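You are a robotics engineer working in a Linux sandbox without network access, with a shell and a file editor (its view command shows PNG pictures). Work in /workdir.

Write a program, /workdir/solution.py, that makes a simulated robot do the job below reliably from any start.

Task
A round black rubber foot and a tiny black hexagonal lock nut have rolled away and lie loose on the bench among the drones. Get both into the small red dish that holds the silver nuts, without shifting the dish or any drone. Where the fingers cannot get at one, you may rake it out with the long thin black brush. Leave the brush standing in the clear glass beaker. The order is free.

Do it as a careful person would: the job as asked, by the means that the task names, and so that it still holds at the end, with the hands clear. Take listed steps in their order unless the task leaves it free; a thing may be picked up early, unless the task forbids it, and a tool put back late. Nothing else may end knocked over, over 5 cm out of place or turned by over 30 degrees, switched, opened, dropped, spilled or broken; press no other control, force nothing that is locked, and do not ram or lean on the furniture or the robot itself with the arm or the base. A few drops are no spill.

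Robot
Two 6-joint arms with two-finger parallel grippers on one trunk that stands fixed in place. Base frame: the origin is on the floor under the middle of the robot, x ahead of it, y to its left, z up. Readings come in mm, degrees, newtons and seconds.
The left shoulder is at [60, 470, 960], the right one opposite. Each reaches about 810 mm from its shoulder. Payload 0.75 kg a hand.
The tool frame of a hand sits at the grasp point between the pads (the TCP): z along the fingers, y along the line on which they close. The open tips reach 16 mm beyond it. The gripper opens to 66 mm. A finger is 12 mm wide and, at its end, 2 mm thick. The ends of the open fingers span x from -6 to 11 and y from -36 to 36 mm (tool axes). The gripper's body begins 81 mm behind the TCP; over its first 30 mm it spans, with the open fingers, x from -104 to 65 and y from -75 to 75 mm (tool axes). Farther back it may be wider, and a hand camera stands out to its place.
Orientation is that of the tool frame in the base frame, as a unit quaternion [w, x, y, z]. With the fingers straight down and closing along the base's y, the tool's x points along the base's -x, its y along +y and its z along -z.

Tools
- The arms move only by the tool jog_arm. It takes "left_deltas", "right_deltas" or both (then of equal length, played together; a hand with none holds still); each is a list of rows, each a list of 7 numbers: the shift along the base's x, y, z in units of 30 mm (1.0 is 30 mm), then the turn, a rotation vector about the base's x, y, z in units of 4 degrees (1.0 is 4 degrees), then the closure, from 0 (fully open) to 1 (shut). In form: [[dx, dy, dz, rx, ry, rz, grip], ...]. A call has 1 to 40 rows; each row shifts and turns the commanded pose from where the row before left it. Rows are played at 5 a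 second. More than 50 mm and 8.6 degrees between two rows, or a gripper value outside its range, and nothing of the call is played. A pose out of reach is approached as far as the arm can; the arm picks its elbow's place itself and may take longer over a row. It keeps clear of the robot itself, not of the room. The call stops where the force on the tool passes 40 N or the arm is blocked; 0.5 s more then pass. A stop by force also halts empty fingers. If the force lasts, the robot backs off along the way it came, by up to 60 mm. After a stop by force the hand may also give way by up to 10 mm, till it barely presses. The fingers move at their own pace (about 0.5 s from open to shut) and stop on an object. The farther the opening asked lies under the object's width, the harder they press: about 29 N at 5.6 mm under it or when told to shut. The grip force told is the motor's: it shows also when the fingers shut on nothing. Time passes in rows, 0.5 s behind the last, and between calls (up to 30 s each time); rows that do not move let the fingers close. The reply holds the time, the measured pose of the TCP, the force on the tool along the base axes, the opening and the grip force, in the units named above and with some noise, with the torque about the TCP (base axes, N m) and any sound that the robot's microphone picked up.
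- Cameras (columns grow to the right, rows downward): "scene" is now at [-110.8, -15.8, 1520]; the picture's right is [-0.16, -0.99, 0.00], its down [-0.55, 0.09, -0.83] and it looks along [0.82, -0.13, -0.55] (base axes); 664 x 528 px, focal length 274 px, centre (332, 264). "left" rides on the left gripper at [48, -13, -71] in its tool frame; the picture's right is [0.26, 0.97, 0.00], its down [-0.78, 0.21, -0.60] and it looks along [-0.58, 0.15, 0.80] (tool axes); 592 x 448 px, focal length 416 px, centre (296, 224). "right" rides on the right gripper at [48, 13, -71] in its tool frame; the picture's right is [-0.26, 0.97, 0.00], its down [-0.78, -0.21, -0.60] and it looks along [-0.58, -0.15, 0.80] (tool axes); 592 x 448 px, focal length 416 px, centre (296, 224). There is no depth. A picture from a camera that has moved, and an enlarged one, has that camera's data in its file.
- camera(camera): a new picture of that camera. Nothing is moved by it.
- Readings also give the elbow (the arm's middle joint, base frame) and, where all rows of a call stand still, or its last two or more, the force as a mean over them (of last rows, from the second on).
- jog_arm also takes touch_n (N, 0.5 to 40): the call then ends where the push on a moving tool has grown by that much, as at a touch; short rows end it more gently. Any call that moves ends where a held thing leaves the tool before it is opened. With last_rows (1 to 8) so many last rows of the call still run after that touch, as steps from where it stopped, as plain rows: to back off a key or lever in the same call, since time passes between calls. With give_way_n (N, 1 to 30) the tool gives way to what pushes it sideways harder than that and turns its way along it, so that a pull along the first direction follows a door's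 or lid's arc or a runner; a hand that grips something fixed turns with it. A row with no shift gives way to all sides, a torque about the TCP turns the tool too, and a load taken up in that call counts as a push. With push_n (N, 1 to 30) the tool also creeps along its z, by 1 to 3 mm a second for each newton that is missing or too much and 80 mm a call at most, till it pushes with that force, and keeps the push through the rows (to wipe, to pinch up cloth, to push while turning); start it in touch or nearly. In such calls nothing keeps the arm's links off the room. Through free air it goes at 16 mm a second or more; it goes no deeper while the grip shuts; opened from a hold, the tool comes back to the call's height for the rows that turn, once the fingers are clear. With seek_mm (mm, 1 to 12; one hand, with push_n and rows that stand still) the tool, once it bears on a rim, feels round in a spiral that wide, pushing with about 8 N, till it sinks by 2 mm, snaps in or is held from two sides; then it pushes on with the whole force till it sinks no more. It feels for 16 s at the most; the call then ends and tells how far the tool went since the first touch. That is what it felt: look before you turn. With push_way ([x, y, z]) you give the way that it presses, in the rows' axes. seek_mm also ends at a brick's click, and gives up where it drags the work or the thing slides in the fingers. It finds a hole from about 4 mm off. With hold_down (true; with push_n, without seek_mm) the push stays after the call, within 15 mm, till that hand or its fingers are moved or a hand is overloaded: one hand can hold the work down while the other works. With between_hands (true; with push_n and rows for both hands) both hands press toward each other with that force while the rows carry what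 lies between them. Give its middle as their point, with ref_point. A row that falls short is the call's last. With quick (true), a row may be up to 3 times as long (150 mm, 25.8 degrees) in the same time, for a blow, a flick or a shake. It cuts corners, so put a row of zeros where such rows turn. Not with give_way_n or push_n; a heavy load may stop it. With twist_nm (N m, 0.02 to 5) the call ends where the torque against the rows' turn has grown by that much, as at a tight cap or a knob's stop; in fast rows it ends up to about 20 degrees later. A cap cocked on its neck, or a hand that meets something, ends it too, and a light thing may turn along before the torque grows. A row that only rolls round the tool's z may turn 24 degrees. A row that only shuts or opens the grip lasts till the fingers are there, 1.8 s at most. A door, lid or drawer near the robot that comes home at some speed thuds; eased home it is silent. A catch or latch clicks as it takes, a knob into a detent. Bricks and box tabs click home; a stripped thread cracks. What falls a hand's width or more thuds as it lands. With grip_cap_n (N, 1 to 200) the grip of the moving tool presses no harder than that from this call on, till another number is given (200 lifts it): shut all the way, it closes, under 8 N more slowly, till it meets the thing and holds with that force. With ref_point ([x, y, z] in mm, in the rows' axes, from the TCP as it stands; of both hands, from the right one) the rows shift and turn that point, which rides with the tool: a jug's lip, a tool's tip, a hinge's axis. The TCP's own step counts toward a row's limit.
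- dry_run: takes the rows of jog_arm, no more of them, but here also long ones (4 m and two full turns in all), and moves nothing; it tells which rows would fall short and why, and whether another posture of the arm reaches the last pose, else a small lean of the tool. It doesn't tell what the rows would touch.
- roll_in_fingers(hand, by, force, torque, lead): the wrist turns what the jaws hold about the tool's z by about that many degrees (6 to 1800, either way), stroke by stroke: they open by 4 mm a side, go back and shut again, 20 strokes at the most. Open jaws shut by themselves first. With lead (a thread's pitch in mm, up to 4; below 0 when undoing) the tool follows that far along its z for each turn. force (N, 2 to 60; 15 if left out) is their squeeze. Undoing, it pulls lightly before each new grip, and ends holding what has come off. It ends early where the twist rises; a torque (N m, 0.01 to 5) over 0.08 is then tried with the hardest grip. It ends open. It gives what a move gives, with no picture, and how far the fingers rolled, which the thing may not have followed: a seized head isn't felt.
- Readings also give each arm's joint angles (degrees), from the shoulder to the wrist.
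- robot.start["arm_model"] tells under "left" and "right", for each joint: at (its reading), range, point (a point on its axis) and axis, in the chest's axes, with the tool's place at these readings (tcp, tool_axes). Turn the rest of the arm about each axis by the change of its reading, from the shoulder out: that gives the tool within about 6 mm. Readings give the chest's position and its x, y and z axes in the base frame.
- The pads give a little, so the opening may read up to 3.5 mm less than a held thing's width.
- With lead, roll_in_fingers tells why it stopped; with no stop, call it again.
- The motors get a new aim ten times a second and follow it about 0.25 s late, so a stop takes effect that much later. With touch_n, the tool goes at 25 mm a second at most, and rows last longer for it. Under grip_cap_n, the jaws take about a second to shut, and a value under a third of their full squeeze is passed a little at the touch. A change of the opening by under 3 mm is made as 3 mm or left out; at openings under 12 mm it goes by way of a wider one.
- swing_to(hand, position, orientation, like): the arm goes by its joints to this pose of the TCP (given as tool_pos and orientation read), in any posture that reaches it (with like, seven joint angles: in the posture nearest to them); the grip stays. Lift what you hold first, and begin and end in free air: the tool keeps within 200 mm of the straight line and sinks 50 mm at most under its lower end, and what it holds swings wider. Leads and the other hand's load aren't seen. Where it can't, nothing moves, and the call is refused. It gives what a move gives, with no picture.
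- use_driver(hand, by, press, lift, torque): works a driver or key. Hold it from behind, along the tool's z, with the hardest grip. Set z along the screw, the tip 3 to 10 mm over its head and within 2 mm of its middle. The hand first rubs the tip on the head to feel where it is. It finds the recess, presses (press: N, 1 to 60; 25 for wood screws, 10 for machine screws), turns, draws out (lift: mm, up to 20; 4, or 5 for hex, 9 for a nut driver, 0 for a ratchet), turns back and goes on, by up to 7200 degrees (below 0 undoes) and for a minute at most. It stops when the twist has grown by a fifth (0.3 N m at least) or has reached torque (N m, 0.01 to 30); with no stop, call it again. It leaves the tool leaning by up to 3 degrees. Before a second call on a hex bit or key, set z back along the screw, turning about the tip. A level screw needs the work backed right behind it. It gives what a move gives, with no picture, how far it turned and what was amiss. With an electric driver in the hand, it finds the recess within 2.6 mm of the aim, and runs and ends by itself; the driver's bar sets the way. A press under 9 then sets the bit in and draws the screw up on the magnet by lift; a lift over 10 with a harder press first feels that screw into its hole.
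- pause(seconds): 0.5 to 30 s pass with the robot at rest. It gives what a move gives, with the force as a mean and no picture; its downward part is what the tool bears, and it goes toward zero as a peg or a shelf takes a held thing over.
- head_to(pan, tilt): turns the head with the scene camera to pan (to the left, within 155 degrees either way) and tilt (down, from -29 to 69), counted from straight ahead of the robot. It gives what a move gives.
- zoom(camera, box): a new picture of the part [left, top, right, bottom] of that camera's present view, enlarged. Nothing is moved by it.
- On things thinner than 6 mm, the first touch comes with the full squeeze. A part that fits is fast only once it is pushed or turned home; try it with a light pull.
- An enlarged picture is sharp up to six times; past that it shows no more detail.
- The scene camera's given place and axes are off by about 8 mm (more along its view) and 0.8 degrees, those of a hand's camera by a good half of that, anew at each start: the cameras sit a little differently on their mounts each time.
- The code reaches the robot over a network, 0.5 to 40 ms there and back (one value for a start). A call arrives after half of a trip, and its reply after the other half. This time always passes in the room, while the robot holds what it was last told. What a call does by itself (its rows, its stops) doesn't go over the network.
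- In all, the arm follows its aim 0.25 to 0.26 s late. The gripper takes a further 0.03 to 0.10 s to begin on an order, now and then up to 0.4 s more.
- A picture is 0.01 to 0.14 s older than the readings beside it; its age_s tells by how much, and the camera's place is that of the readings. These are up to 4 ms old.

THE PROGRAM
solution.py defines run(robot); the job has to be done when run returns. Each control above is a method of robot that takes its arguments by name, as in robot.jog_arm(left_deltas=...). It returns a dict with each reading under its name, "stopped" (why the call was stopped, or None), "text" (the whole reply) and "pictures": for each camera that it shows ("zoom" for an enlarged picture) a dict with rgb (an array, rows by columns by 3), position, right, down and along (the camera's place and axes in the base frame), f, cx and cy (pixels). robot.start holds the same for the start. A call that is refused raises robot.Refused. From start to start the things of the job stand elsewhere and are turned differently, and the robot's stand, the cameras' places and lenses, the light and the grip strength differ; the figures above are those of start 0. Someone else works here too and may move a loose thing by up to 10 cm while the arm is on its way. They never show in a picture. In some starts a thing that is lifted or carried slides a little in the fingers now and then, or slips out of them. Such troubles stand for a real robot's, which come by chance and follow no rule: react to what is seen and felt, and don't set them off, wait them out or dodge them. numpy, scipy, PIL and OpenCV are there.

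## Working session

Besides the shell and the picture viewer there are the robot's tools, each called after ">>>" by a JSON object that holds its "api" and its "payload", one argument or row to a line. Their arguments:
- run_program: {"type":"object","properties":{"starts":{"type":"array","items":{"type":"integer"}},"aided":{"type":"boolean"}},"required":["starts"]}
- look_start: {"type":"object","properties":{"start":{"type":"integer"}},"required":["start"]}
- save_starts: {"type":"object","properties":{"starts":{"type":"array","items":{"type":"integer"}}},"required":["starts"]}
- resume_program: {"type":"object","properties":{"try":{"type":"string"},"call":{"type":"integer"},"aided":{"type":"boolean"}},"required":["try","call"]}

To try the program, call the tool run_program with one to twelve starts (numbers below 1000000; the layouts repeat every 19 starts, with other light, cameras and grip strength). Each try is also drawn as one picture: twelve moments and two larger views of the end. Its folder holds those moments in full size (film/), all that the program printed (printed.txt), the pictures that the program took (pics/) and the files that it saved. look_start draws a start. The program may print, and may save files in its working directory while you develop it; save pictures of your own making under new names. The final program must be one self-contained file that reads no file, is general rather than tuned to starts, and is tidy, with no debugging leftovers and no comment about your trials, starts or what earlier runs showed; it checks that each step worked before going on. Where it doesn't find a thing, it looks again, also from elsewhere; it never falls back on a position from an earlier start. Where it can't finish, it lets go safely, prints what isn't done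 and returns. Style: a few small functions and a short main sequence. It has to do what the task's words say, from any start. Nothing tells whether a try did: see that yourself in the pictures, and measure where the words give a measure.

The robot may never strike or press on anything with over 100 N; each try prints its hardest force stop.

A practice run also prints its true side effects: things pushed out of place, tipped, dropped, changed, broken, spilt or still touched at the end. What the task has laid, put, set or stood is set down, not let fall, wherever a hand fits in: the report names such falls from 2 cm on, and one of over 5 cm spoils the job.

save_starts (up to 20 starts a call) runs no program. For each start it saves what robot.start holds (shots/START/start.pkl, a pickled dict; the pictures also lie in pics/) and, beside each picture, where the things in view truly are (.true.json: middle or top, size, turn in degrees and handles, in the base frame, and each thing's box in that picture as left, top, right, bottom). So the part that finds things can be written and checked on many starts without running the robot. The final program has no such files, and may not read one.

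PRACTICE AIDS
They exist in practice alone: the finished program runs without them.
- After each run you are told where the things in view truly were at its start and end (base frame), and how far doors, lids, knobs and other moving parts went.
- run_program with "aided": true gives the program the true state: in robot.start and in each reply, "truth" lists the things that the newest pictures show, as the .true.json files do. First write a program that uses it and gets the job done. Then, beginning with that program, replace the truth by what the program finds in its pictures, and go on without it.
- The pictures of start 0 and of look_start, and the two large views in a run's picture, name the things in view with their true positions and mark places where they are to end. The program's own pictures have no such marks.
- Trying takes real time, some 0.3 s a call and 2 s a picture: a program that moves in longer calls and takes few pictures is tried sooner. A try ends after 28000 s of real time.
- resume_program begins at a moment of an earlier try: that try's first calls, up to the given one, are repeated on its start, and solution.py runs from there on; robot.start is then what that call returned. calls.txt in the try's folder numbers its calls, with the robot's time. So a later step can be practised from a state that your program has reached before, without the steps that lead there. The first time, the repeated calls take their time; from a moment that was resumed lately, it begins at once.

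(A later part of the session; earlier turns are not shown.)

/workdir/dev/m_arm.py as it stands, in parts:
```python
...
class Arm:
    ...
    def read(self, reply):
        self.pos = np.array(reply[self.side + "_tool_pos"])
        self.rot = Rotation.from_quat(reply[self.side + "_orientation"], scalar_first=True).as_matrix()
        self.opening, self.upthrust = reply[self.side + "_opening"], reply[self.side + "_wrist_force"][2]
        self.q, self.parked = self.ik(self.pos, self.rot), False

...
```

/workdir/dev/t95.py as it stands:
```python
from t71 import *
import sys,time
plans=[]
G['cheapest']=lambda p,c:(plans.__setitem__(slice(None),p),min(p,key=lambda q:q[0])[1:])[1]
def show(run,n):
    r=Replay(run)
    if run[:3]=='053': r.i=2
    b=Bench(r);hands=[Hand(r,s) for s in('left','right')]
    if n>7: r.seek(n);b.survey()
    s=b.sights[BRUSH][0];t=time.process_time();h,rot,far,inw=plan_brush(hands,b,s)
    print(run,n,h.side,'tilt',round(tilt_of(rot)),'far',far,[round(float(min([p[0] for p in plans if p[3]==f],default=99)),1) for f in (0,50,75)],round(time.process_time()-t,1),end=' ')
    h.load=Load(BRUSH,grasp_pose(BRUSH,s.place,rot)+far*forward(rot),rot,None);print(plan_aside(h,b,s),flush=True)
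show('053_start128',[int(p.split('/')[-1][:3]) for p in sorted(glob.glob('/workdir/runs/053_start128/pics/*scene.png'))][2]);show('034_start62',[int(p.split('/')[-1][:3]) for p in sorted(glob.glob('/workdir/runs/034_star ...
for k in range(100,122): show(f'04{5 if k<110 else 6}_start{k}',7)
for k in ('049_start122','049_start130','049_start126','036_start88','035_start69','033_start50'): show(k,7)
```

```bash
cd /workdir; cat dev/m_arm.py
```

```text
# ---------------------------------------------------------------- moving


class Arm:
    """One arm, steered joint by joint so that sag and friction can be allowed for."""

    def __init__(self, robot, side):
        self.robot, self.side = robot, side
        model = robot.start["arm_model"][side]
        shoulder, elbow, wrist = np.array(model["point"])[[1, 3, 5]]
        self.shoulder = shoulder + robot.start["chest position"]
        links = np.diff([shoulder, elbow, wrist, model["tcp"]], axis=0)
        self.upper, self.fore, self.hand = np.linalg.norm(links, axis=1)
        self.crook = model["at"][3] - np.degrees(np.arccos(links[0] @ links[1] / self.upper / self.fore))
        self.sag, self.way, self.grip = SAG, np.zeros(6), 0.0
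        self.read(robot.start)
        self.aim = self.pos, self.rot

    def fk(self, q):
        fore = turn("ZY", [q[0], q[1] + q[2]])
        rot = fore @ turn("ZYZ", q[3:])
        elbow = self.shoulder + self.upper * turn("ZY", [q[0], q[1] + self.crook])[:, 2]
        return elbow + self.fore * fore[:, 2] + self.hand * rot[:, 2], rot

    def ik(self, pos, rot):
        x, y, z = pos - self.hand * rot[:, 2] - self.shoulder
        cos = (x * x + y * y + z * z - self.upper ** 2 - self.fore ** 2) / (2 * self.upper * self.fore)
        bend = np.arccos(np.clip(cos, -1, 1))
        rise = np.arctan2(self.fore * np.sin(bend), self.upper + self.fore * np.cos(bend))
        q = np.degrees([np.arctan2(y, x), np.arctan2(np.hypot(x, y), z) - rise, bend]) + [0, -self.crook, self.crook]
        wrist = Rotation.from_matrix(turn("ZY", [q[0], q[1] + q[2]]).T @ rot)
        return np.r_[q, wrist.as_euler("ZYZ", degrees=True)]

    def margin(self, pos, rot):
        """Degrees left to the nearest joint limit at this pose."""
        q = self.ik(pos, rot)
        return min((q - JOINT_LOW).min(), (JOINT_HIGH - q).min())

    def strain(self, pos, rot):
        """A cost for stretching the arm, whose friction then reads as a force near the one that stops it."""
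        return max(0, 58 - self.ik(pos, rot)[2]) / 2

    def within_reach(self, pos, rot):
        """pos, drawn in toward the shoulder as far as the arm needs."""
        for part in np.linspace(0, 0.5, 51):
            nearer = pos + (self.shoulder - pos) * [part, part, 0]
            if self.ik(nearer, rot)[2] >= JOINT_LOW[2]:
                break
        return nearer

    def read(self, reply):
        self.pos = np.array(reply[self.side + "_tool_pos"])
        self.rot = Rotation.from_quat(reply[self.side + "_orientation"], scalar_first=True).as_matrix()
        self.opening, self.upthrust = reply[self.side + "_opening"], reply[self.side + "_wrist_force"][2]
        self.q, self.parked = self.ik(self.pos, self.rot), False

    def play(self, rows, **options):
        for first in range(0, len(rows), 40):
            reply = self.robot.jog_arm(**{self.side + "_deltas": rows[first:first + 40]}, **options)
            self.read(reply)
            if reply["stopped"]:
                self.aim = self.pos, self.rot
                raise Trouble(reply["stopped"])

    def follow(self, path, free=True):
        """Play a list of joint postures, each aimed ahead by what the joints will trail."""
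        before, rows = self.q, []
        for q in path:
            self.way = np.where(abs(q - before) > 0.06, np.sign(q - before), self.way)
            pos, rot = self.fk(q + self.sag + FRICTION * self.way)
            spin = Rotation.from_matrix(rot @ self.aim[1].T).as_rotvec(degrees=True)
            step = np.r_[(pos - self.aim[0]) / 30, spin / 4]
            parts = int(max(np.linalg.norm(step[:3]) / 1.6, np.linalg.norm(step[3:]) / 2.1)) + 1
            rows += [[*(step / parts).tolist(), self.grip]] * parts
            self.aim, before = (pos, rot), q
        self.play(rows + [[0] * 6 + [self.grip]])
        if free:
            self.sag = self.sag + 0.4 * np.clip(path[-1] - self.q, -1, 1)

    def travel(self, pos, rot):
        """Go through free air, all joints in step."""
        goal = self.ik(pos, rot)
        count = int(max(abs(goal - self.q).max() / 6, np.linalg.norm(pos - self.pos) / 30)) + 2
        self.follow(np.linspace(self.q, goal, count + 1)[1:])

    def line(self, pos, rot, step=15, free=True):
        """Go in a straight line; free is false where the tool may touch something."""
        if self.ik(pos, rot)[2] < 20:
            raise Trouble(f"the {self.side} arm cannot reach there")
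        spin = Rotation.from_matrix(rot @ self.rot.T).as_rotvec()
        count = int(max(np.linalg.norm(pos - self.pos) / step, np.degrees(np.linalg.norm(spin)) / 5)) + 1
        path = [self.ik(self.pos + (pos - self.pos) * part, Rotation.from_rotvec(spin * part).as_matrix() @ self.rot)
                for part in np.arange(1, count + 1) / count]
        self.follow(path, free)

    def nudge(self, up):
        self.aim = self.aim[0] + up * UP, self.aim[1]
        self.play([[0, 0, float(up) / 30, 0, 0, 0, self.grip], [0] * 6 + [self.grip]])

    def lower_to(self, pos, rot):
        """Settle over pos and come straight down, so that the joints' friction holds no surprise at the end."""
        for _ in range(4):
            self.line(pos + 12 * UP, rot, 10)
            if self.pos[2] > pos[2] + 18 and self.upthrust > TOUCH:
                raise Trouble(f"something holds the {self.side} hand up")
            if np.linalg.norm((pos - self.pos)[:2]) < 1.5:
                break
        self.line(pos + 5 * UP, rot, 3, free=False)
        for _ in range(2):
            if self.pos[2] > pos[2] + 0.5 and self.upthrust < TOUCH:
                self.nudge(max(pos[2] - self.pos[2], -6))

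    def touch_down(self):
        """Sink in short steps till something holds the tool up, then ease off."""
        start = self.pos[2]
        for height in start - np.arange(2, 61, 2):
            before = self.pos[2]
            self.nudge(-2)
            if self.pos[2] > max(height + 2.5, before - 1.4) and self.upthrust > TOUCH:
                return self.nudge(self.pos[2] - height)
            if self.pos[2] < start - 36:
                break
        raise Trouble("nothing was felt below the tool")

    def open_to(self, width, **options):
        self.grip = 1 - float(width) / FULL_OPEN
        self.play([[0] * 6 + [self.grip]] * 2, **options)

    def park(self):
        """Lift the hand out of the head camera's view; the closing swing sets the motors' aim to a known pose."""
        pos, rot = self.shoulder + [200, -0.08 * self.shoulder[1], 270], tool_rot(0, 15)
        self.travel(pos, rot)
        quat = Rotation.from_matrix(rot).as_quat(scalar_first=True)
        self.read(self.robot.swing_to(hand=self.side, position=pos.tolist(), orientation=quat.tolist()))
        self.aim, self.sag, self.parked = (pos, rot), SAG, True


class Hand(Arm):
    """An arm with its camera and what it holds."""

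    def __init__(self, robot, side):
        super().__init__(robot, side)
        told = (robot.start["pictures"][side]["position"] - self.pos) @ self.rot
        self.mounts = told + np.array([grid([0, 0], 18, 18, z, 0.5) for z in range(-15, 16, 3)]) @ turn("y", 30)
        self.evidence = np.zeros(self.mounts.shape[:3])
        self.load = None

    def look(self):
        """A picture, its camera moved to where the fingertips in all pictures so far show that it truly sits."""
        view = View(self.robot.camera(camera=self.side)["pictures"][self.side])
        if self.load is None:
            tips = finger_edges(self.opening) @ self.rot.T
            self.evidence += [edge_scores(view, tips, view.eye - layer @ self.rot.T) for layer in self.mounts]
        view.eye = self.pos + self.rot @ self.mounts.reshape(-1, 3)[self.evidence.argmax()]
        return view

    def look_past_fingers(self):
        """A picture with the open fingers left out."""
        view, corners = self.look(), finger_edges(self.opening)[1].reshape(2, -1, 3)[:, [0, 14, 27]]
        (left, right), (width, height) = view.project(self.pos + corners @ self.rot.T), view.size
        free = np.vstack([[0, 0], [0, left[0, 1] + 30], left, [left[2, 0], height],
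                          [right[2, 0] + 60, height], right[::-1], [width, right[0, 1] - 10], [width, 0]])
        return view.keep(view.filled(free))

    def look_down_at(self, place):
        rot = tool_rot(bearing(place - self.shoulder), 0)
        self.travel(self.within_reach(place + rot @ [75, 0, -260], rot), rot)
        return self.look_past_fingers()

    def tip_height(self):
        return self.pos[2] + (finger_points(self.opening) @ self.rot[2]).min()

    def holds(self):
        return self.load is not None and self.opening > 2

    def grasp(self, thing):
        if thing is BRUSH:
            height = self.tip_height()
            self.open_to(thing.width + 10)
            self.nudge(height - self.tip_height())          # the lower tip of a leaning hand rises as it closes
        else:
            self.open_to(0, grip_cap_n=6)                   # gently at first, so that it settles between the pads
        for _ in range(TRIES):
            self.open_to(0, grip_cap_n=thing.squeeze)
            if self.opening < thing.width + 1:
                break
            self.nudge(1.5)                                 # a light squeeze stalls where the tips rub the bench
        if not 0.55 * thing.width < self.opening < 1.15 * thing.width + 3:
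            raise Trouble(f"the fingers missed the {thing.name}")

    def check_hold(self):
        if not self.holds():
            raise Trouble(f"the {self.load.thing.name} slipped")

    def let_go(self, wider):
        self.load = None
        self.open_to(min(self.opening + wider, FULL_OPEN))

    def put_back(self, aside=0):
        """Set what is held down where it was taken, or aside from there, and let go."""
        thing, pos, rot, _ = self.load
        self.line(self.within_reach(np.r_[self.pos[:2], max(self.pos[2], pos[2] + thing.lift)], self.rot), self.rot)
        self.travel(self.within_reach(pos + aside + thing.lift * UP, rot), rot)
        self.line(pos + aside + 10 * UP, rot)
        self.touch_down()
        self.let_go(12)

    def withdraw(self):
        """Put back whatever is still held and park with open fingers. Tells whether the hand got there."""
        for attempt in range(TRIES + 1):
            try:
                if self.holds() and attempt < TRIES:
                    self.put_back()
                if self.grip == 1:
                    self.let_go(12)
                if not self.parked:
                    above = np.r_[self.pos[:2] - 30 * self.rot[:2, 2], max(self.pos[2], RIM + 70)]
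                    self.line(self.within_reach(above, self.rot), self.rot, 25)
                    self.grip = 0.0
                    self.park()
                return True
            except (Trouble, self.robot.Refused) as trouble:
                print("Trouble:", trouble)
        return False
```

```bash
cd /workdir; cat dev/m_job.py; cat dev/t71.py; cat dev/build.sh
```

```text
# ---------------------------------------------------------------- planning


class Bench:
    """What the cameras have shown of the bench."""

    def __init__(self, robot):
        self.robot, self.misses, self.tried, self.backdrop = robot, [], [], None
        self.lifted, self.released, self.placed = set(), set(), set()
        robot.head_to(pan=0, tilt=47)
        self.survey()
        self.backdrop = self.view.rgb[..., 1].copy()        # the first picture without the things of the job
        for sights in filter(None, self.sights.values()):
            hole = np.uint8(self.view.away_from(sights[0].outline) < 5)
            self.backdrop = cv2.inpaint(self.backdrop, hole, 3, cv2.INPAINT_NS)

    def survey(self):
        """Look anew with the head camera; both hands are parked. A thing may have come to lie on something dark."""
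        self.whole, self.view = head_view(self.robot)
        self.beaker, self.dish, self.contents, self.sights = None, None, [], {thing: [] for thing in THINGS}
        self.add("scene", self.whole, self.view)
        for thing in THINGS:
            if self.backdrop is not None and not self.shows(thing):
                for sight in filter(self.untried, find(changes(self.view, self.backdrop), thing)):
                    self.sights[thing].append(sight._replace(view=self.view))

    def add(self, camera, whole, view):
        """Take from this view what is not yet known; whole is the camera's picture that the view shows a part of."""
        for thing in THINGS:
            self.sights[thing] += filter(self.untried, find(view, thing))
        gone = {thing for thing in self.lifted if thing in self.released or not self.sights[thing]}
        if (beaker := find_beaker(view, [500, 150], 230, 400)) is not None:
            if brush_stands(view, beaker):
                self.placed |= gone & {BRUSH}
            if self.beaker is None:
                self.beaker = beaker
        if (dish := find_dish(view)) and dish.seen > 240:
            contents = dish_contents(close_up(self.robot, camera, whole, dish.middle, 150), dish)
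            inside = {thing for thing, _ in contents}
            if NUT not in self.released and (FOOT in inside or camera != "scene"):
                inside.discard(NUT)                         # the foot's shadow or a hand's can look like the nut
            self.placed |= gone & inside
            if self.dish is None:
                self.dish, self.contents = dish._replace(middle=view.slid(dish.middle, BENCH)), contents

    def untried(self, sight):
        """False where the same sight from the same viewpoint has led to nothing before."""
        return all(np.linalg.norm(sight.place - miss.place) > 8 or np.linalg.norm(sight.view.eye - miss.view.eye) > 30
                   for miss in self.misses)

    def repeats(self, place, rot):
        """A cost for coming to a place at much the same turn of the hand as in earlier goes."""
        return sum(5 for there, was in self.tried
                   if np.linalg.norm(place - there) < 15 and np.linalg.norm(rot - was) < 0.4)

    def shows(self, thing):
        """Whether the thing is at its goal, or both it and its goal are in sight."""
        goal = self.beaker if thing is BRUSH else self.dish
        return thing in self.placed or bool(self.sights[thing]) and goal is not None

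    def search(self, hands, thing):
        """Look from above with the hands' cameras till the thing and its goal are known."""
        for hand in hands:
            places = [np.array([x, y * np.sign(hand.shoulder[1]), BENCH]) for x, y in LOOKOUTS]
            for place in ([self.dish.middle] if self.dish else []) + places:
                view = hand.look_down_at(place)
                self.add(hand.side, view, view)
                if self.shows(thing):
                    return hand.park()
            hand.park()
        self.misses = []
        raise Trouble(f"the {thing.name} or its goal is nowhere in sight")

    def obstacles(self, view, place, outline=None):
        """Points on the beaker and on what else stands round this place."""
        points = [clutter(view, place, outline)]
        if self.beaker is not None:
            top = 80 if BRUSH in self.placed else 1
            layer = np.vstack([circle(radius, 2 * radius) for radius in range(BEAKER_RADIUS + 3, 0, -3)])
            points += [layer + self.beaker + up * UP for up in range(-90, top, 3)]
        return KDTree(np.vstack(points))


def grasp_pose(thing, place, rot):
    """Where the TCP belongs so that the ends of the pads lie on the thing."""
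    tilt = tilt_of(rot)
    ahead = {NUT: tilt ** 2 / 125 + 0.5, FOOT: tilt / 5, BRUSH: NECK}[thing]        # tilted pads bear on their heels
    pos = place - rot @ [2.5, 0, 12 if thing is FOOT else 14] + ahead * forward(rot)
    return np.r_[pos[:2], place[2] + thing.hover - (finger_points(thing.opening) @ rot[2]).min()]


def first_look(thing, place, rot):
    """A pose on the way in to a grasp, looking down steeply, where the fingers are still higher than the beaker."""
    rot = rot @ turn("y", 15 if thing is BRUSH else 0)
    pos, way = grasp_pose(thing, place, rot), rot @ BACK
    return pos + way * max(130, (RIM + 45 - pos[2]) / way[2]), rot


def upright(rot, heading):
    """The turn of a hand that took the lying brush at rot, once the brush's end points down."""
    return turn("ZY", [heading + 180, 90]) @ turn("z", -heading_of(rot)) @ rot


def crowding(obstacles, pos, rot, opening):
    """A cost for the room that the hand lacks on its way in to this pose; the last millimetres count threefold."""
    points = hand_points(opening) @ rot.T + pos
    way = [points + back * rot @ BACK for back in (0, 15, 30, 45, 70, 100)]
    room = min(obstacles.query(way, distance_upper_bound=20)[0].min(), 20)
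    return 20 - room + 2 * max(0, 6 - room)


def cheapest(plans, complaint):
    """Of plans that each begin with their cost, the best one."""
    if not plans:
        raise Missing(complaint)
    return min(plans, key=lambda plan: plan[0])[1:]


def plan_lump(hands, bench, thing, sight):
    """The hand and turn that take the nut or the foot steeply and with room, and from which the dish is reached."""
    place, obstacles, plans = sight.place, bench.obstacles(sight.view, sight.place, sight.outline), []
    for hand, tilt in product(hands, range(0, 46, 5)):
        outward = bearing(bench.dish.middle - hand.shoulder)
        poses = [(bench.dish.middle + 30 * UP, tool_rot(outward, tilt + more)) for more in range(0, thing.roll + 1, 5)]
        strains = [hand.strain(*pose) for pose in poses if hand.margin(*pose) > 5]
        for swing in range(-90, 91, 10) if strains else []:
            rot = tool_rot(bearing(place - hand.shoulder) + swing, tilt)
            pos = grasp_pose(thing, place, rot)
            if min(hand.margin(pos, rot), hand.margin(*first_look(thing, place, rot))) > 4:
                cost = crowding(obstacles, pos, rot, thing.opening) + abs(swing) / 20 + tilt / 3
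                plans.append((cost + hand.strain(pos, rot) + min(strains) / 2 + bench.repeats(place, rot), hand, rot))
    return cheapest(plans, f"no hand reaches both the {thing.name} and the dish")


def plan_twist(hand, bench, sight, rot):
    """The roomier turn of the hand that brings the pads from the nut's corners to its flats; None if both are tight."""
    obstacles, best, least = bench.obstacles(sight.view, sight.place, sight.outline), None, TIGHT
    for twisted in turn("z", -25) @ rot, turn("z", 25) @ rot:
        pos = grasp_pose(NUT, sight.place, twisted)
        if hand.margin(pos, twisted) > 2 and (cost := crowding(obstacles, pos, twisted, 24)) < least:
            best, least = twisted, cost
    return best


def free_spots(bench, thing):
    """The roomiest spots in the dish's frame, and the room there; the nut leaves the best one to the foot."""
    spots = grid([0, 0], 26, 20, 0).reshape(-1, 3)
    room = (DISH_CORE + 8.5 - abs(spots))[:, :2].min(axis=1)
    for other, spot in bench.contents:
        room = np.minimum(room, np.linalg.norm(spots - spot, axis=1) - other.width / 2)
    if thing is NUT and FOOT not in bench.placed:
        room = np.minimum(room, np.linalg.norm(spots - spots[room.argmax()], axis=1) - FOOT.width / 2 - 1)
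    best = np.argsort(-room)[:1 if thing is FOOT else 150]
    return spots[best], room[best] - thing.width / 2


def plan_spot(hand, bench, shift):
    """The spot in the dish's frame and the turn of the hand that keep clear of what lies in and around the dish."""
    (thing, _, picked, base), dish, plans = hand.load, bench.dish, []
    spots, room = free_spots(bench, thing)
    inside = KDTree(np.vstack([dish_wall()] + [circle(other.width / 2 - 1, 18) + spot + up * UP for other, spot
                                               in bench.contents for up in range(4, other.height + 3, 3)]))
    around = bench.obstacles(bench.view, dish.middle)
    for more, swing in product(range(0, thing.roll + 21, 5), range(-60, 61, 5)):
        rot = tool_rot(bearing(dish.middle - hand.shoulder) + swing, tilt_of(picked) + more)
        fingers = (finger_points(hand.opening + 6) - base) @ rot.T @ dish.rot
        clear = inside.query(spots[:, None] + 2 * UP + fingers, distance_upper_bound=9)[0].min(axis=1)
        score = np.minimum(clear, 8) + 2 * np.minimum(room, 6)
        pos = dish.middle + dish.rot @ spots[score.argmax()] - rot @ base
        if hand.margin(pos + shift + 30 * UP, rot) > 3:
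            cost = crowding(around, pos, rot, hand.opening) / 2 + abs(swing) / 30 + more * thing.width / 60
            plans.append((cost + hand.strain(pos + shift, rot) - score.max(), spots[score.argmax()], rot))
    return cheapest(plans, "the dish is out of reach")


def plan_brush(hands, bench, sight):
    """The hand and turn that take the brush, how much farther along it than its neck, and the heading at the beaker."""
    place, obstacles, plans = sight.place, bench.obstacles(sight.view, sight.place, sight.outline), []
    for hand, tilt, lean, farther in product(hands, (20, 25, 30, 35), (0, -8, 8, -16, 16), (0, 50, 75)):
        rot = turn("ZXY", [sight.heading, lean, 180 - tilt])
        pos = grasp_pose(BRUSH, place, rot) + farther * forward(rot)
        poses = first_look(BRUSH, place, rot), (pos, rot), (hand.within_reach(pos + BRUSH.lift * UP, rot), rot)
        if min(hand.margin(*pose) for pose in poses) < 3:
            continue
        cost = crowding(obstacles, pos, rot, BRUSH.opening)
        cost += 20 * (cost > TIGHT + 3) + 20 * (farther > 0) + hand.strain(pos, rot)
        cost += abs(tilt - 30) / 5 + abs(lean) / 3 + bench.repeats(place, rot)
        for swing in range(-80, 81, 10):
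            inward = bearing(bench.beaker - hand.shoulder) + swing
            low, high = ((bench.beaker + up * UP, upright(rot, inward)) for up in (10, 130))
            if min(hand.margin(*low), hand.margin(*high)) > 5:
                hides = max(0, 50 - abs(inward - bearing(bench.beaker - bench.view.eye)))
                plans.append((cost + hand.strain(*high) + abs(swing) / 20 + hides / 5, hand, rot, farther, inward))
    return cheapest(plans, "no hand reaches both the brush and the beaker")


def plan_aside(hand, bench, sight):
    """The shift of the held brush that gives the fingers room at its neck and keeps all of it clear on the bench."""
    obstacles, (_, pos, rot, _), plans = bench.obstacles(sight.view, sight.place, sight.outline), hand.load, []
    for aside in np.vstack([circle(35, 12), circle(70, 18)]):
        places = sight.place + aside + np.array([0, -55, 55, 110])[:, None] * forward(rot)
        if sight.view.sample(sight.view.shown, places[:, None] + circle(30, 8)).all():
            costs = [crowding(obstacles, grasp_pose(BRUSH, place, rot), rot, BRUSH.opening) for place in places]
            plans.append((costs[0] + max(costs) / 2 + hand.strain(pos + aside, rot), aside))
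    return cheapest(plans, "there is no room for the brush")[0]


# ---------------------------------------------------------------- the steps


def sight_near(view, thing, place, within):
    """The likeliest sight of the thing near this place in a picture of the hand's camera, or None."""
    return next((sight for sight in find(view, thing, slack=45) if np.linalg.norm(sight.place - place) < within), None)


def locate(view, thing, place):
    """The thing's place in the first picture that the hand's camera takes of it."""
    if sight := sight_near(view, thing, place, 60):
        return sight.place
    for within in () if thing is BRUSH else (18, 35):       # its edges also show where it touches a neighbour
        base, score = match_lump(view, thing, place, within)
        hull = lump_hull(view, thing, base)
        if score - wire_at(view, hull) > 0.55 and view.black[view.filled(hull)].mean() > thing.black:
            return base
    raise Missing(f"the {thing.name} is not where it was seen")


def track(view, thing, place, rot):
    """The thing's place from close by, and the hand's turn, which is set along the brush."""
    sight = sight_near(view, thing, place, 30)
    if thing is not BRUSH:                                  # its edges also show where it merges with a shadow
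        start = view.slid(sight.place, place[2]) if sight else place
        place, score = match_lump(view, thing, start, 4 + 0.6 * thing.width, penalty=0)
        if score > 0.45:
            return place, rot
    elif sight:
        return sight.place, turn("z", sight.heading - heading_of(rot)) @ rot
    raise Trouble(f"the {thing.name} is no longer before the fingers")


def close_in(hand, thing, place, rot, farther):
    """Come down round the thing by sight till the fingers feel the bench. Gives its place and the hand's turn."""
    pos, steep = first_look(thing, place, rot)
    hand.travel(np.r_[pos[:2], max(pos[2], RIM + 100)], steep)
    hand.line(pos, steep, 25)
    view = hand.look_past_fingers()
    place, rot = track(view, thing, locate(view, thing, place), rot)
    hand.grip = 1 - thing.opening / FULL_OPEN
    hand.line(grasp_pose(thing, place, rot) + 45 * rot @ BACK, rot)
    view = hand.look_past_fingers()
    place, rot = track(view, thing, place, rot)
    if farther:
        place = place + farther * forward(rot)
        hand.line(hand.pos + farther * forward(rot), rot)
    hand.lower_to(grasp_pose(thing, place, rot) + (8 - thing.hover) * UP, rot)
    hand.touch_down()
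    if abs(hand.tip_height() - BENCH) > 16:
        raise Trouble("the fingers met something other than the bench")
    return view.slid(place, hand.tip_height()), rot


def centre(hand, thing, place, rot):
    """Set the open fingers evenly round the thing, just off the bench. Gives its place."""
    for moves in range(TRIES + 1):
        if thing is not BRUSH:
            place, _ = track(hand.look(), thing, place, rot)
        pos = grasp_pose(thing, place, rot)
        if moves == TRIES or moves and np.linalg.norm(pos - hand.pos) < 1 + thing.width / 10:
            return place
        hand.line(hand.pos + 8 * UP, rot, 4, free=False)
        hand.lower_to(pos, rot)


def pick(hand, bench, thing, sight, rot, farther=0):
    """Grip the thing and lift it. Gives how far from the place of the sight the arm found it."""
    bench.tried.append((sight.place, rot))
    found, rot = close_in(hand, thing, sight.place, rot, farther)
    found = centre(hand, thing, found, rot)
    hand.grasp(thing)
    by_corners = thing is NUT and hand.opening > ACROSS_FLATS       # held so, it may snap round and fall
    if by_corners and (twisted := plan_twist(hand, bench, sight, rot)) is not None:
        hand.let_go(14)
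        found, rot = centre(hand, thing, found, twisted), twisted
        hand.grasp(thing)
    hand.load = Load(thing, hand.pos, hand.rot, (found - hand.pos) @ hand.rot * [1, 0, 1])
    hand.line(hand.within_reach(hand.pos + thing.lift * UP, rot), rot)
    hand.check_hold()
    bench.lifted.add(thing)
    return found - sight.place


def sight_dish(hand, pos, rot, middle, yaw, within):
    """The dish's middle as seen from pos or from beside it; the more of it shows, the farther off it may be."""
    for aside in 0, 25, -25:
        hand.line(pos + aside * rot[:, 1], rot, 20)
        hand.check_hold()
        dish = fit_dish(hand.look(), middle, yaw)
        if dish.seen > 100 and np.linalg.norm(dish.middle - middle) < within * dish.seen / 100:
            held = hand.pos + hand.rot @ hand.load.base
            return held + (dish.middle - held) @ dish.rot @ turn("z", -yaw)     # a turned dish means a turned hand
    raise Trouble("the dish is not where it was seen")


def put_in_dish(hand, bench, shift):
    """Carry the held thing to a free spot, aim by the dish's outline and set it down."""
    spot, rot = plan_spot(hand, bench, shift)
    middle, yaw = bench.dish.middle + shift, bearing(bench.dish.rot[:, 0])
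    rise = max(5, SPARE.height + 5 - hand.load.thing.hover)     # a fingertip on a silver nut would drag the dish
    offset = turn("z", yaw) @ spot + rise * UP - rot @ hand.load.base
    for height, within in (75, 45), (42, 15):
        back = 30 * rot[:, 0] + (height - 30 * rot[2, 0]) / rot[2, 2] * rot[:, 2]
        middle = sight_dish(hand, middle + offset + back, rot, middle, yaw, within)
    hand.line(middle + offset + 36 * UP, rot, 12)
    hand.check_hold()
    hand.lower_to(middle + offset, rot)
    hand.let_go(5 + hand.load.thing.width / 8)
    hand.line(hand.pos + 40 * UP, rot, 8)


def aim_brush(hand, bench, tip, rot, shift):
    """Steer the brush's end (tip, in the tool frame) by the head camera. Gives the rim's middle as the arm reckons."""
    beaker, offset = bench.beaker, 25 * UP + clear_sight(bench.view, bench.beaker + 25 * UP)
    hand.travel(beaker + offset + shift + 10 * UP - rot @ tip, rot)
    for _ in range(TRIES + 1):
        hand.line(beaker + offset + shift - rot @ tip, rot)
        hand.check_hold()
        end, view = hand.pos + hand.rot @ tip, close_up(hand.robot, "scene", bench.whole, beaker, 190)
        beaker, seen = find_beaker(view, beaker, 120, 120), brush_end(view, bench.view, end - shift)
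        if beaker is None or seen is None:
            break
        shift = end - seen
        if np.linalg.norm((beaker + offset - seen)[:2]) < 8:
            return beaker + shift
    raise Trouble("the brush cannot be aimed at the beaker")


def put_in_beaker(hand, bench, inward, shift):
    """Turn the brush upright, lower it to the beaker's floor and lean it toward the rim before letting go."""
    _, _, picked, base = hand.load
    tip = base + (HANDLE * forward(picked) + 6 * UP) @ picked * [1, 0, 1]
    rot = upright(picked, inward)
    mouth = aim_brush(hand, bench, tip, rot, shift)
    for up in 25, BENCH + 17 - RIM:
        hand.line(mouth + up * UP - rot @ tip, rot, 10)
    hand.touch_down()
    rot = turn("ZYZ", [inward, 12, -inward]) @ rot
    hand.line(hand.pos + hand.rot @ tip - rot @ tip, rot, 4, free=False)
    hand.let_go(16)
    hand.line(hand.pos - 60 * rot[:, 2], rot, 10)


def bring(hands, bench, thing):
    """One go at bringing the thing to its goal."""
    if not bench.shows(thing):
        bench.search(hands if thing is BRUSH else hands[::-1], thing)
    if thing in bench.placed:
        return
    sight = bench.sights[thing][0]
    try:
        if thing is BRUSH:
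            hand, rot, farther, inward = plan_brush(hands, bench, sight)
            shift = pick(hand, bench, thing, sight, rot, farther)
            if farther:                                     # its neck is hemmed in: lay it aside for the next go
                return hand.put_back(plan_aside(hand, bench, sight))
            put_in_beaker(hand, bench, inward, shift)
        else:
            hand, rot = plan_lump(hands, bench, thing, sight)
            put_in_dish(hand, bench, pick(hand, bench, thing, sight, rot))
        bench.released.add(thing)
    except Missing:
        bench.misses.append(sight)
        raise


def run(robot):
    hands = [Hand(robot, side) for side in ("left", "right")]
    for hand in hands:
        hand.park()
    bench = Bench(robot)
    for _, thing, _ in product(range(ROUNDS), THINGS, range(TRIES)):
        if thing in bench.placed:
            continue
        try:
            bring(hands, bench, thing)
        except (Trouble, robot.Refused) as trouble:
            print("Trouble:", trouble)
        if not all([hand.withdraw() for hand in hands]):
            break
        bench.survey()
    undone = [thing.name for thing in THINGS if thing not in bench.placed]
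    print("Not done: " + ", ".join(undone) if undone else "All done.")
from lib import *
import numpy as np,cv2,json,glob,pickle
np.set_printoptions(suppress=True,precision=1,linewidth=200)
G=load('m_head','m_see','m_arm','m_job');globals().update(G)
def picture(p):
    d=json.load(open(p[:-4]+'.json'));d['rgb']=cv2.imread(p)[:,:,::-1].copy();return d
class Replay:
    def __init__(s,run):
        s.files=sorted(glob.glob(f'/workdir/runs/{run}/pics/*.png'));s.i=3
        s.start=pickle.load(open('/workdir/shots/1/start.pkl','rb'))
    def seek(s,n): s.i=next(i for i,p in enumerate(s.files) if int(p.split('/')[-1][:3])>=n)
    def nxt(s,**k):
        p=s.files[s.i];s.i+=1;return {'pictures':{p[:-4].split('_')[-1]:picture(p)}}
    camera=zoom=nxt
    def head_to(s,**k): pass
if __name__=='__main__':
    r=Replay('046_start116');b=Bench(r);print([(t.name[0],s[:2]) for t,s in b.contents],b.dish.seen)
    r.seek(85);b.lifted={NUT};b.released={NUT};b.survey();print([(t.name[0],s[:2]) for t,s in b.contents],b.dish.seen,b.placed,free_spots(b,FOOT),bearing(b.dish.rot[:,0]))
    r=Replay('046_start114');b=Bench(r);hands=[Hand(r,s) for s in('left','right')]
    for n in (7,59):
        r.seek(n);b.survey();s=b.sights[NUT][0];h,rot=plan_lump(hands,b,NUT,s);print(s.place,h.side,heading_of(rot),tilt_of(rot))
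        ob=b.obstacles(s.view,s.place,s.outline)
        for tw in (0,-25,25):
            R=turn('z',tw)@rot;print(tw,[round(crowding(ob,grasp_pose(NUT,s.place,R),R,o),1) for o in (31,24)],round(h.margin(grasp_pose(NUT,s.place,R),R)))
        b.tried.append((s.place,rot))
    pts=ob.data;im=np.full((600,600,3),255,np.uint8)
    for p in pts[np.argsort(pts[:,2])]:
        c=int((p[2]-900)*2.8);cv2.circle(im,(int(300-(p[1]-s.place[1])*3),int(300-(p[0]-s.place[0])*3)),4,(c,0,255-c),-1)
    cv2.circle(im,(300,300),15,(0,160,0),2)
    u,v=s.view.project(s.place).astype(int)
    sheet([im,cv2.resize(s.view.rgb[v-150:v+150,u-150:u+150].clip(0,255).astype('uint8'),None,fx=2,fy=2)],2,'/tmp/a.png')
cd /workdir; cat dev/m_head.py dev/m_see.py dev/m_arm.py dev/m_job.py ${1:+dev/$1.py} dev/spy.py > solution.py; python -m py_compile solution.py
```

```bash
cd /workdir/dev; python - <<'E'
s=open('t95.py').read()
s=s.replace("show('034_start62',[int(p.split('/')[-1][:3]) for p in sorted(glob.glob('/workdir/runs/034_start62/pics/*scene.png'))][-2]);","")
s=s.replace("def show(run,n):","def show(run,n):\n    try: show_(run,n)\n    except Exception as e: print(run,n,'EXC',repr(e))\ndef show_(run,n):")
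open('t95.py','w').write(s)
E
time python t95.py
```

```text
053_start128 218 left tilt 25 far 0 [55.0, 75.3, 72.8] 0.6 [53.6 45.   0. ]
049_start128 125 left tilt 38 far 75 [54.6, 99.0, 26.3] 0.4 [-30.3  17.5   0. ]
030_start27 137 left tilt 29 far 0 [6.5, 31.3, 26.4] 0.6 [12.2 68.9  0. ]
035_start71 124 left tilt 35 far 0 [2.0, 69.7, 33.3] 0.5 [-30.3 -17.5   0. ]
049_start133 133 left tilt 30 far 0 [0.5, 23.0, 23.2] 0.7 [ 0. 35.  0.]
045_start100 7 left tilt 30 far 0 [1.0, 21.0, 21.0] 0.7 [30.3 17.5  0. ]
045_start101 7 left tilt 30 far 0 [1.0, 28.9, 26.3] 0.8 [ 0. 35.  0.]
045_start102 7 left tilt 30 far 0 [1.0, 21.0, 21.6] 0.6 [30.3 17.5  0. ]
045_start103 7 left tilt 34 far 0 [5.3, 36.2, 48.8] 0.8 [12.2 68.9  0. ]
045_start104 7 left tilt 30 far 0 [1.0, 21.0, 21.0] 0.6 [30.3 17.5  0. ]
045_start105 7 left tilt 30 far 0 [1.0, 21.0, 21.0] 0.7 [30.3 17.5  0. ]
045_start106 7 left tilt 35 far 0 [1.5, 21.5, 24.7] 0.5 [30.3 17.5  0. ]
045_start107 7 left tilt 25 far 0 [12.1, 25.2, 23.2] 0.6 [ -0. -35.   0.]
045_start108 7 left tilt 30 far 0 [1.0, 21.0, 21.0] 0.9 [30.3 17.5  0. ]
045_start109 7 left tilt 30 far 0 [1.0, 21.0, 21.0] 0.6 [ 12.2 -68.9   0. ]
046_start110 7 left tilt 30 far 0 [1.0, 21.0, 21.0] 0.8 [35.  0.  0.]
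046_start111 7 left tilt 30 far 0 [1.0, 25.4, 33.4] 0.8 [12.2 68.9  0. ]
046_start112 7 left tilt 25 far 0 [1.5, 21.0, 21.0] 0.8 [ 12.2 -68.9   0. ]
046_start113 7 left tilt 31 far 0 [3.2, 23.2, 23.0] 0.9 [ 0. 35.  0.]
046_start114 7 left tilt 30 far 0 [0.5, 20.5, 20.5] 0.6 [35.  0.  0.]
046_start115 7 left tilt 30 far 0 [1.0, 21.5, 22.0] 0.5 [ 0. 35.  0.]
046_start116 7 left tilt 20 far 0 [2.5, 21.0, 21.0] 0.7 [ 12.2 -68.9   0. ]
046_start117 7 left tilt 30 far 0 [1.0, 21.0, 21.0] 0.8 [ -0. -35.   0.]
046_start118 7 left tilt 30 far 0 [1.0, 21.0, 21.0] 0.9 [30.3 17.5  0. ]
046_start119 7 left tilt 30 far 0 [1.0, 21.0, 21.0] 0.8 [30.3 17.5  0. ]
046_start120 7 left tilt 30 far 0 [1.0, 27.3, 25.8] 0.7 [ 0. 35.  0.]
046_start121 7 left tilt 30 far 0 [1.0, 21.0, 21.5] 0.5 [17.5 30.3  0. ]
049_start122 7 left tilt 34 far 0 [5.7, 33.6, 40.6] 0.6 [12.2 68.9  0. ]
049_start130 7 left tilt 30 far 0 [1.0, 26.3, 33.6] 0.9 [12.2 68.9  0. ]
049_start126 7 left tilt 25 far 0 [17.6, 25.2, 24.2] 0.6 [ -0. -35.   0.]
036_start88 7 left tilt 25 far 0 [9.1, 24.2, 23.2] 0.6 [ 0. 35.  0.]
035_start69 7 left tilt 25 far 0 [16.6, 25.2, 24.2] 0.6 [ -0. -35.   0.]
033_start50 7 left tilt 25 far 0 [19.4, 25.2, 24.2] 0.6 [ -0. -35.   0.]
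real	1m17.406s
user	1m15.725s
sys	0m1.412s
```

```bash
cd /workdir; diff dev/bak49/m_job.py dev/m_job.py; diff dev/bak49/m_arm.py dev/m_arm.py
```

```text
81c81,82
<             points += [circle(BEAKER_RADIUS + 3) + self.beaker + up * UP for up in range(-90, top, 6)]
---
>             layer = np.vstack([circle(radius, 2 * radius) for radius in range(BEAKER_RADIUS + 3, 0, -3)])
>             points += [layer + self.beaker + up * UP for up in range(-90, top, 3)]
89c90
<     pos = place - rot @ [2.5, 0, 12 if thing is FOOT else 14] + ahead * turn("z", heading_of(rot))[:, 0]
---
>     pos = place - rot @ [2.5, 0, 12 if thing is FOOT else 14] + ahead * forward(rot)
178c179
<     """The hand and turn that take the brush next to its head, and the heading at which it goes into the beaker."""
---
>     """The hand and turn that take the brush, how much farther along it than its neck, and the heading at the beaker."""
180c181
<     for hand, tilt, lean in product(hands, (20, 25, 30, 35), (0, -8, 8, -16, 16)):
---
>     for hand, tilt, lean, farther in product(hands, (20, 25, 30, 35), (0, -8, 8, -16, 16), (0, 50, 75)):
182,183c183,184
<         pos = grasp_pose(BRUSH, place, rot)
<         poses = first_look(BRUSH, place, rot), (pos, rot), (pos + BRUSH.lift * UP, rot)
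---
>         pos = grasp_pose(BRUSH, place, rot) + farther * forward(rot)
>         poses = first_look(BRUSH, place, rot), (pos, rot), (hand.within_reach(pos + BRUSH.lift * UP, rot), rot)
186c187,188
<         cost = crowding(obstacles, pos, rot, BRUSH.opening) + hand.strain(pos, rot)
---
>         cost = crowding(obstacles, pos, rot, BRUSH.opening)
>         cost += 20 * (cost > TIGHT + 3) + 20 * (farther > 0) + hand.strain(pos, rot)
193c195
<                 plans.append((cost + hand.strain(*high) + abs(swing) / 20 + hides / 5, hand, rot, inward))
---
>                 plans.append((cost + hand.strain(*high) + abs(swing) / 20 + hides / 5, hand, rot, farther, inward))
196a199,209
> def plan_aside(hand, bench, sight):
>     """The shift of the held brush that gives the fingers room at its neck and keeps all of it clear on the bench."""
>     obstacles, (_, pos, rot, _), plans = bench.obstacles(sight.view, sight.place, sight.outline), hand.load, []
>     for aside in np.vstack([circle(35, 12), circle(70, 18)]):
>         places = sight.place + aside + np.array([0, -55, 55, 110])[:, None] * forward(rot)
>         if sight.view.sample(sight.view.shown, places[:, None] + circle(30, 8)).all():
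>             costs = [crowding(obstacles, grasp_pose(BRUSH, place, rot), rot, BRUSH.opening) for place in places]
>             plans.append((costs[0] + max(costs) / 2 + hand.strain(pos + aside, rot), aside))
>     return cheapest(plans, "there is no room for the brush")[0]
> 
> 
230c243
< def close_in(hand, thing, place, rot):
---
> def close_in(hand, thing, place, rot, farther):
240a254,256
>     if farther:
>         place = place + farther * forward(rot)
>         hand.line(hand.pos + farther * forward(rot), rot)
260c276
< def pick(hand, bench, thing, sight, rot):
---
> def pick(hand, bench, thing, sight, rot, farther=0):
263c279
<     found, rot = close_in(hand, thing, sight.place, rot)
---
>     found, rot = close_in(hand, thing, sight.place, rot, farther)
272c288
<     hand.line(hand.pos + thing.lift * UP, rot)
---
>     hand.line(hand.within_reach(hand.pos + thing.lift * UP, rot), rot)
279c295
<     """The dish's middle as the hand's camera shows it from pos or, failing that, from beside pos."""
---
>     """The dish's middle as seen from pos or from beside it; the more of it shows, the farther off it may be."""
284c300
<         if dish.seen > 100 and np.linalg.norm(dish.middle - middle) < within:
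---
>         if dish.seen > 100 and np.linalg.norm(dish.middle - middle) < within * dish.seen / 100:
296c312
<     for height, within in (75, 55), (42, 15):
---
>     for height, within in (75, 45), (42, 15):
326c342
<     tip = base + (HANDLE * turn("z", heading_of(picked))[:, 0] + 6 * UP) @ picked * [1, 0, 1]
---
>     tip = base + (HANDLE * forward(picked) + 6 * UP) @ picked * [1, 0, 1]
347,351c363,366
<             hand, rot, inward = plan_brush(hands, bench, sight)
<         else:
<             hand, rot = plan_lump(hands, bench, thing, sight)
<         shift = pick(hand, bench, thing, sight, rot)
<         if thing is BRUSH:
---
>             hand, rot, farther, inward = plan_brush(hands, bench, sight)
>             shift = pick(hand, bench, thing, sight, rot, farther)
>             if farther:                                     # its neck is hemmed in: lay it aside for the next go
>                 return hand.put_back(plan_aside(hand, bench, sight))
354c369,370
<             put_in_dish(hand, bench, shift)
---
>             hand, rot = plan_lump(hands, bench, thing, sight)
>             put_in_dish(hand, bench, pick(hand, bench, thing, sight, rot))
105a106,107
>             if self.pos[2] > pos[2] + 18 and self.upthrust > TOUCH:
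>                 raise Trouble(f"something holds the {self.side} hand up")
177c179,183
<         if thing is not BRUSH:
---
>         if thing is BRUSH:
>             height = self.tip_height()
>             self.open_to(thing.width + 10)
>             self.nudge(height - self.tip_height())          # the lower tip of a leaning hand rises as it closes
>         else:
195,196c201,202
<     def put_back(self):
<         """Set what is held down where it was taken."""
---
>     def put_back(self, aside=0):
>         """Set what is held down where it was taken, or aside from there, and let go."""
198,200c204,206
<         self.line(np.r_[self.pos[:2], max(self.pos[2], pos[2] + thing.lift)], self.rot)
<         self.travel(pos + thing.lift * UP, rot)
<         self.line(pos + 10 * UP, rot)
---
>         self.line(self.within_reach(np.r_[self.pos[:2], max(self.pos[2], pos[2] + thing.lift)], self.rot), self.rot)
>         self.travel(self.within_reach(pos + aside + thing.lift * UP, rot), rot)
>         self.line(pos + aside + 10 * UP, rot)
201a208
>         self.let_go(12)
205c212
<         for _ in range(TRIES):
---
>         for attempt in range(TRIES + 1):
207c214
<                 if self.holds():
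---
>                 if self.holds() and attempt < TRIES:
219d225
<         self.let_go(12)
```

```bash
cd /workdir; sh dev/build.sh; cat dev/spy.py | head -80
```

```text
# ---------------- development only ----------------
import pickle as _pickle, time as _time, traceback as _tb
class Spy:
    def __init__(s, robot):
        s._r = robot; s.start = robot.start; s.Refused = robot.Refused; s.log = [('start', {}, robot.start)]; s.truth = {}; s._t(robot.start); s.last=robot.start
    def _t(s, r):
        for t in r.get('truth') or []:
            s.truth[t['name']] = t
    def __getattr__(s, name):
        f = getattr(s._r, name)
        def call(**kw):
            r = f(**kw); s._t(r); s.log.append((name, kw, r))
            if 'clock' in r: s.last=r
            return r
        return call
    def dump(s): _pickle.dump(s.log, open('log.pkl', 'wb'))
def dbg(*a): print('[%d %.0f]'%(len(_spy.log)-1,_spy.last['clock']),*[str(x).replace('array','').replace('np.float64','') for x in a])
def _truth(name, found):
    t=_spy.truth.get({'brush':'flux brush'}.get(name,name))
    return t and ('true',t['centre'],t['tilt'],(found-t['centre']))
def _in_dish(name):
    t,d=_spy.truth.get(name),_spy.truth.get('nut dish')
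    if t and d:
        p=(np.array(t['centre'])-d['centre'])@turn('z',d['yaw']); return 'err',min((p*s-_S['spot'] for s in (1,-1)),key=lambda e:np.linalg.norm(e[:2]))[:2],'z',t['foot_top_z'][0],'tilt',t['tilt'],'dish',d['centre'][:2]
def _end():
    t,b=_spy.truth.get('flux brush'),_spy.truth.get('lab beaker')
    return t and b and ('brush-beaker',np.array(t['centre'])-b['centre'],t['foot_top_z'],'tilt',t['tilt'],'beaker',b['centre'],b['tilt'])
_S={}
def _after(owner,name):
    def deco(note):
        f=owner[name] if isinstance(owner,dict) else getattr(owner,name)
        def g(*a,**k):
            r=f(*a,**k)
            try: note(r,*a,**k)
            except Exception: print('spy',_tb.format_exc())
            return r
        if isinstance(owner,dict): owner[name]=g
        else: setattr(owner,name,g)
    return deco
_G=globals()
def _hr(hand,rot,place): return hand.side,'tilt',round(tilt_of(rot)),'swing',round((heading_of(rot)-bearing(place-hand.shoulder)+180)%360-180),'elbow',round(hand.ik(place+10*UP,rot)[2])
@_after(Bench,'add')
def _(r,b,cam,*a): dbg('bench',cam,'beaker',b.beaker,'dish',b.dish and (b.dish.middle[:2],round(b.dish.seen)),'sights',[[s.place[:2].round().tolist() for s in v] for v in b.sights.values()],'placed',[t.name[0] for t in b.placed])
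@_after(_G,'dish_contents')
def _(r,*a): dbg('contents',*[t.name[0]+'(%d,%d)'%tuple(s[:2]) for t,s in r])
@_after(_G,'cheapest')
def _(r,plans,c): _S['cost']=round(min(p[0] for p in plans),1)
@_after(_G,'plan_lump')
def _(r,hands,b,t,s): dbg('plan',t.name,_S['cost'],*_hr(*r,s.place))
@_after(_G,'plan_brush')
def _(r,hands,b,s): dbg('plan brush',_S['cost'],*_hr(*r[:2],s.place),'farther',r[2],'inward',round(r[3]))
@_after(_G,'plan_aside')
def _(r,*a): dbg('aside',r,_S['cost'])
@_after(_G,'plan_spot')
def _(r,h,b,s): _S['spot']=r[0];dbg('spot',r[0],_S['cost'],*_hr(h,r[1],b.dish.middle))
@_after(_G,'match_lump')
def _(r,*a,**k): _S['score']=round(100*r[1])
@_after(_G,'track')
def _(r,v,t,p,rot): dbg('track',r[0]-p,_S['score'] if t is not BRUSH else round(heading_of(r[1])-heading_of(rot),1))
@_after(_G,'locate')
def _(r,v,t,p): dbg('locate',t.name,r-p,_truth(t.name,r))
@_after(Hand,'look')
def _(r,h):
    if h.load is None: dbg('mount',h.mounts.reshape(-1,3)[h.evidence.argmax()])
@_after(Arm,'touch_down')
def _(r,h): dbg('touch',round(h.tip_height(),1),_spy.last[h.side+'_wrist_force'],_end() if h.load and h.load.thing is BRUSH else '')
@_after(_G,'centre')
def _(r,h,t,p,rot): dbg('centred',round(r[2],1),(grasp_pose(t,r,rot)-h.pos)@turn('z',heading_of(rot)))
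@_after(Hand,'grasp')
def _(r,h,t): dbg('grasped',t.name,h.opening,_spy.last[h.side+'_finger_force'])
@_after(_G,'plan_twist')
def _(r,h,b,s,rot): dbg('twist',r is not None and round(heading_of(r)-heading_of(rot)))
@_after(_G,'pick')
def _(r,h,b,t,*a): dbg('lifted',t.name,h.opening,'base',h.load.base,'shift',r)
@_after(_G,'fit_dish')
def _(r,v,m,yaw):
    if _S.get('held'): dbg('dish',r.middle-m,'twist',Rotation.from_matrix(r.rot@turn('z',-yaw)).as_rotvec(degrees=True),'seen',round(r.seen),_truth('nut dish',r.middle))
_sd=sight_dish
def sight_dish(*a):
```

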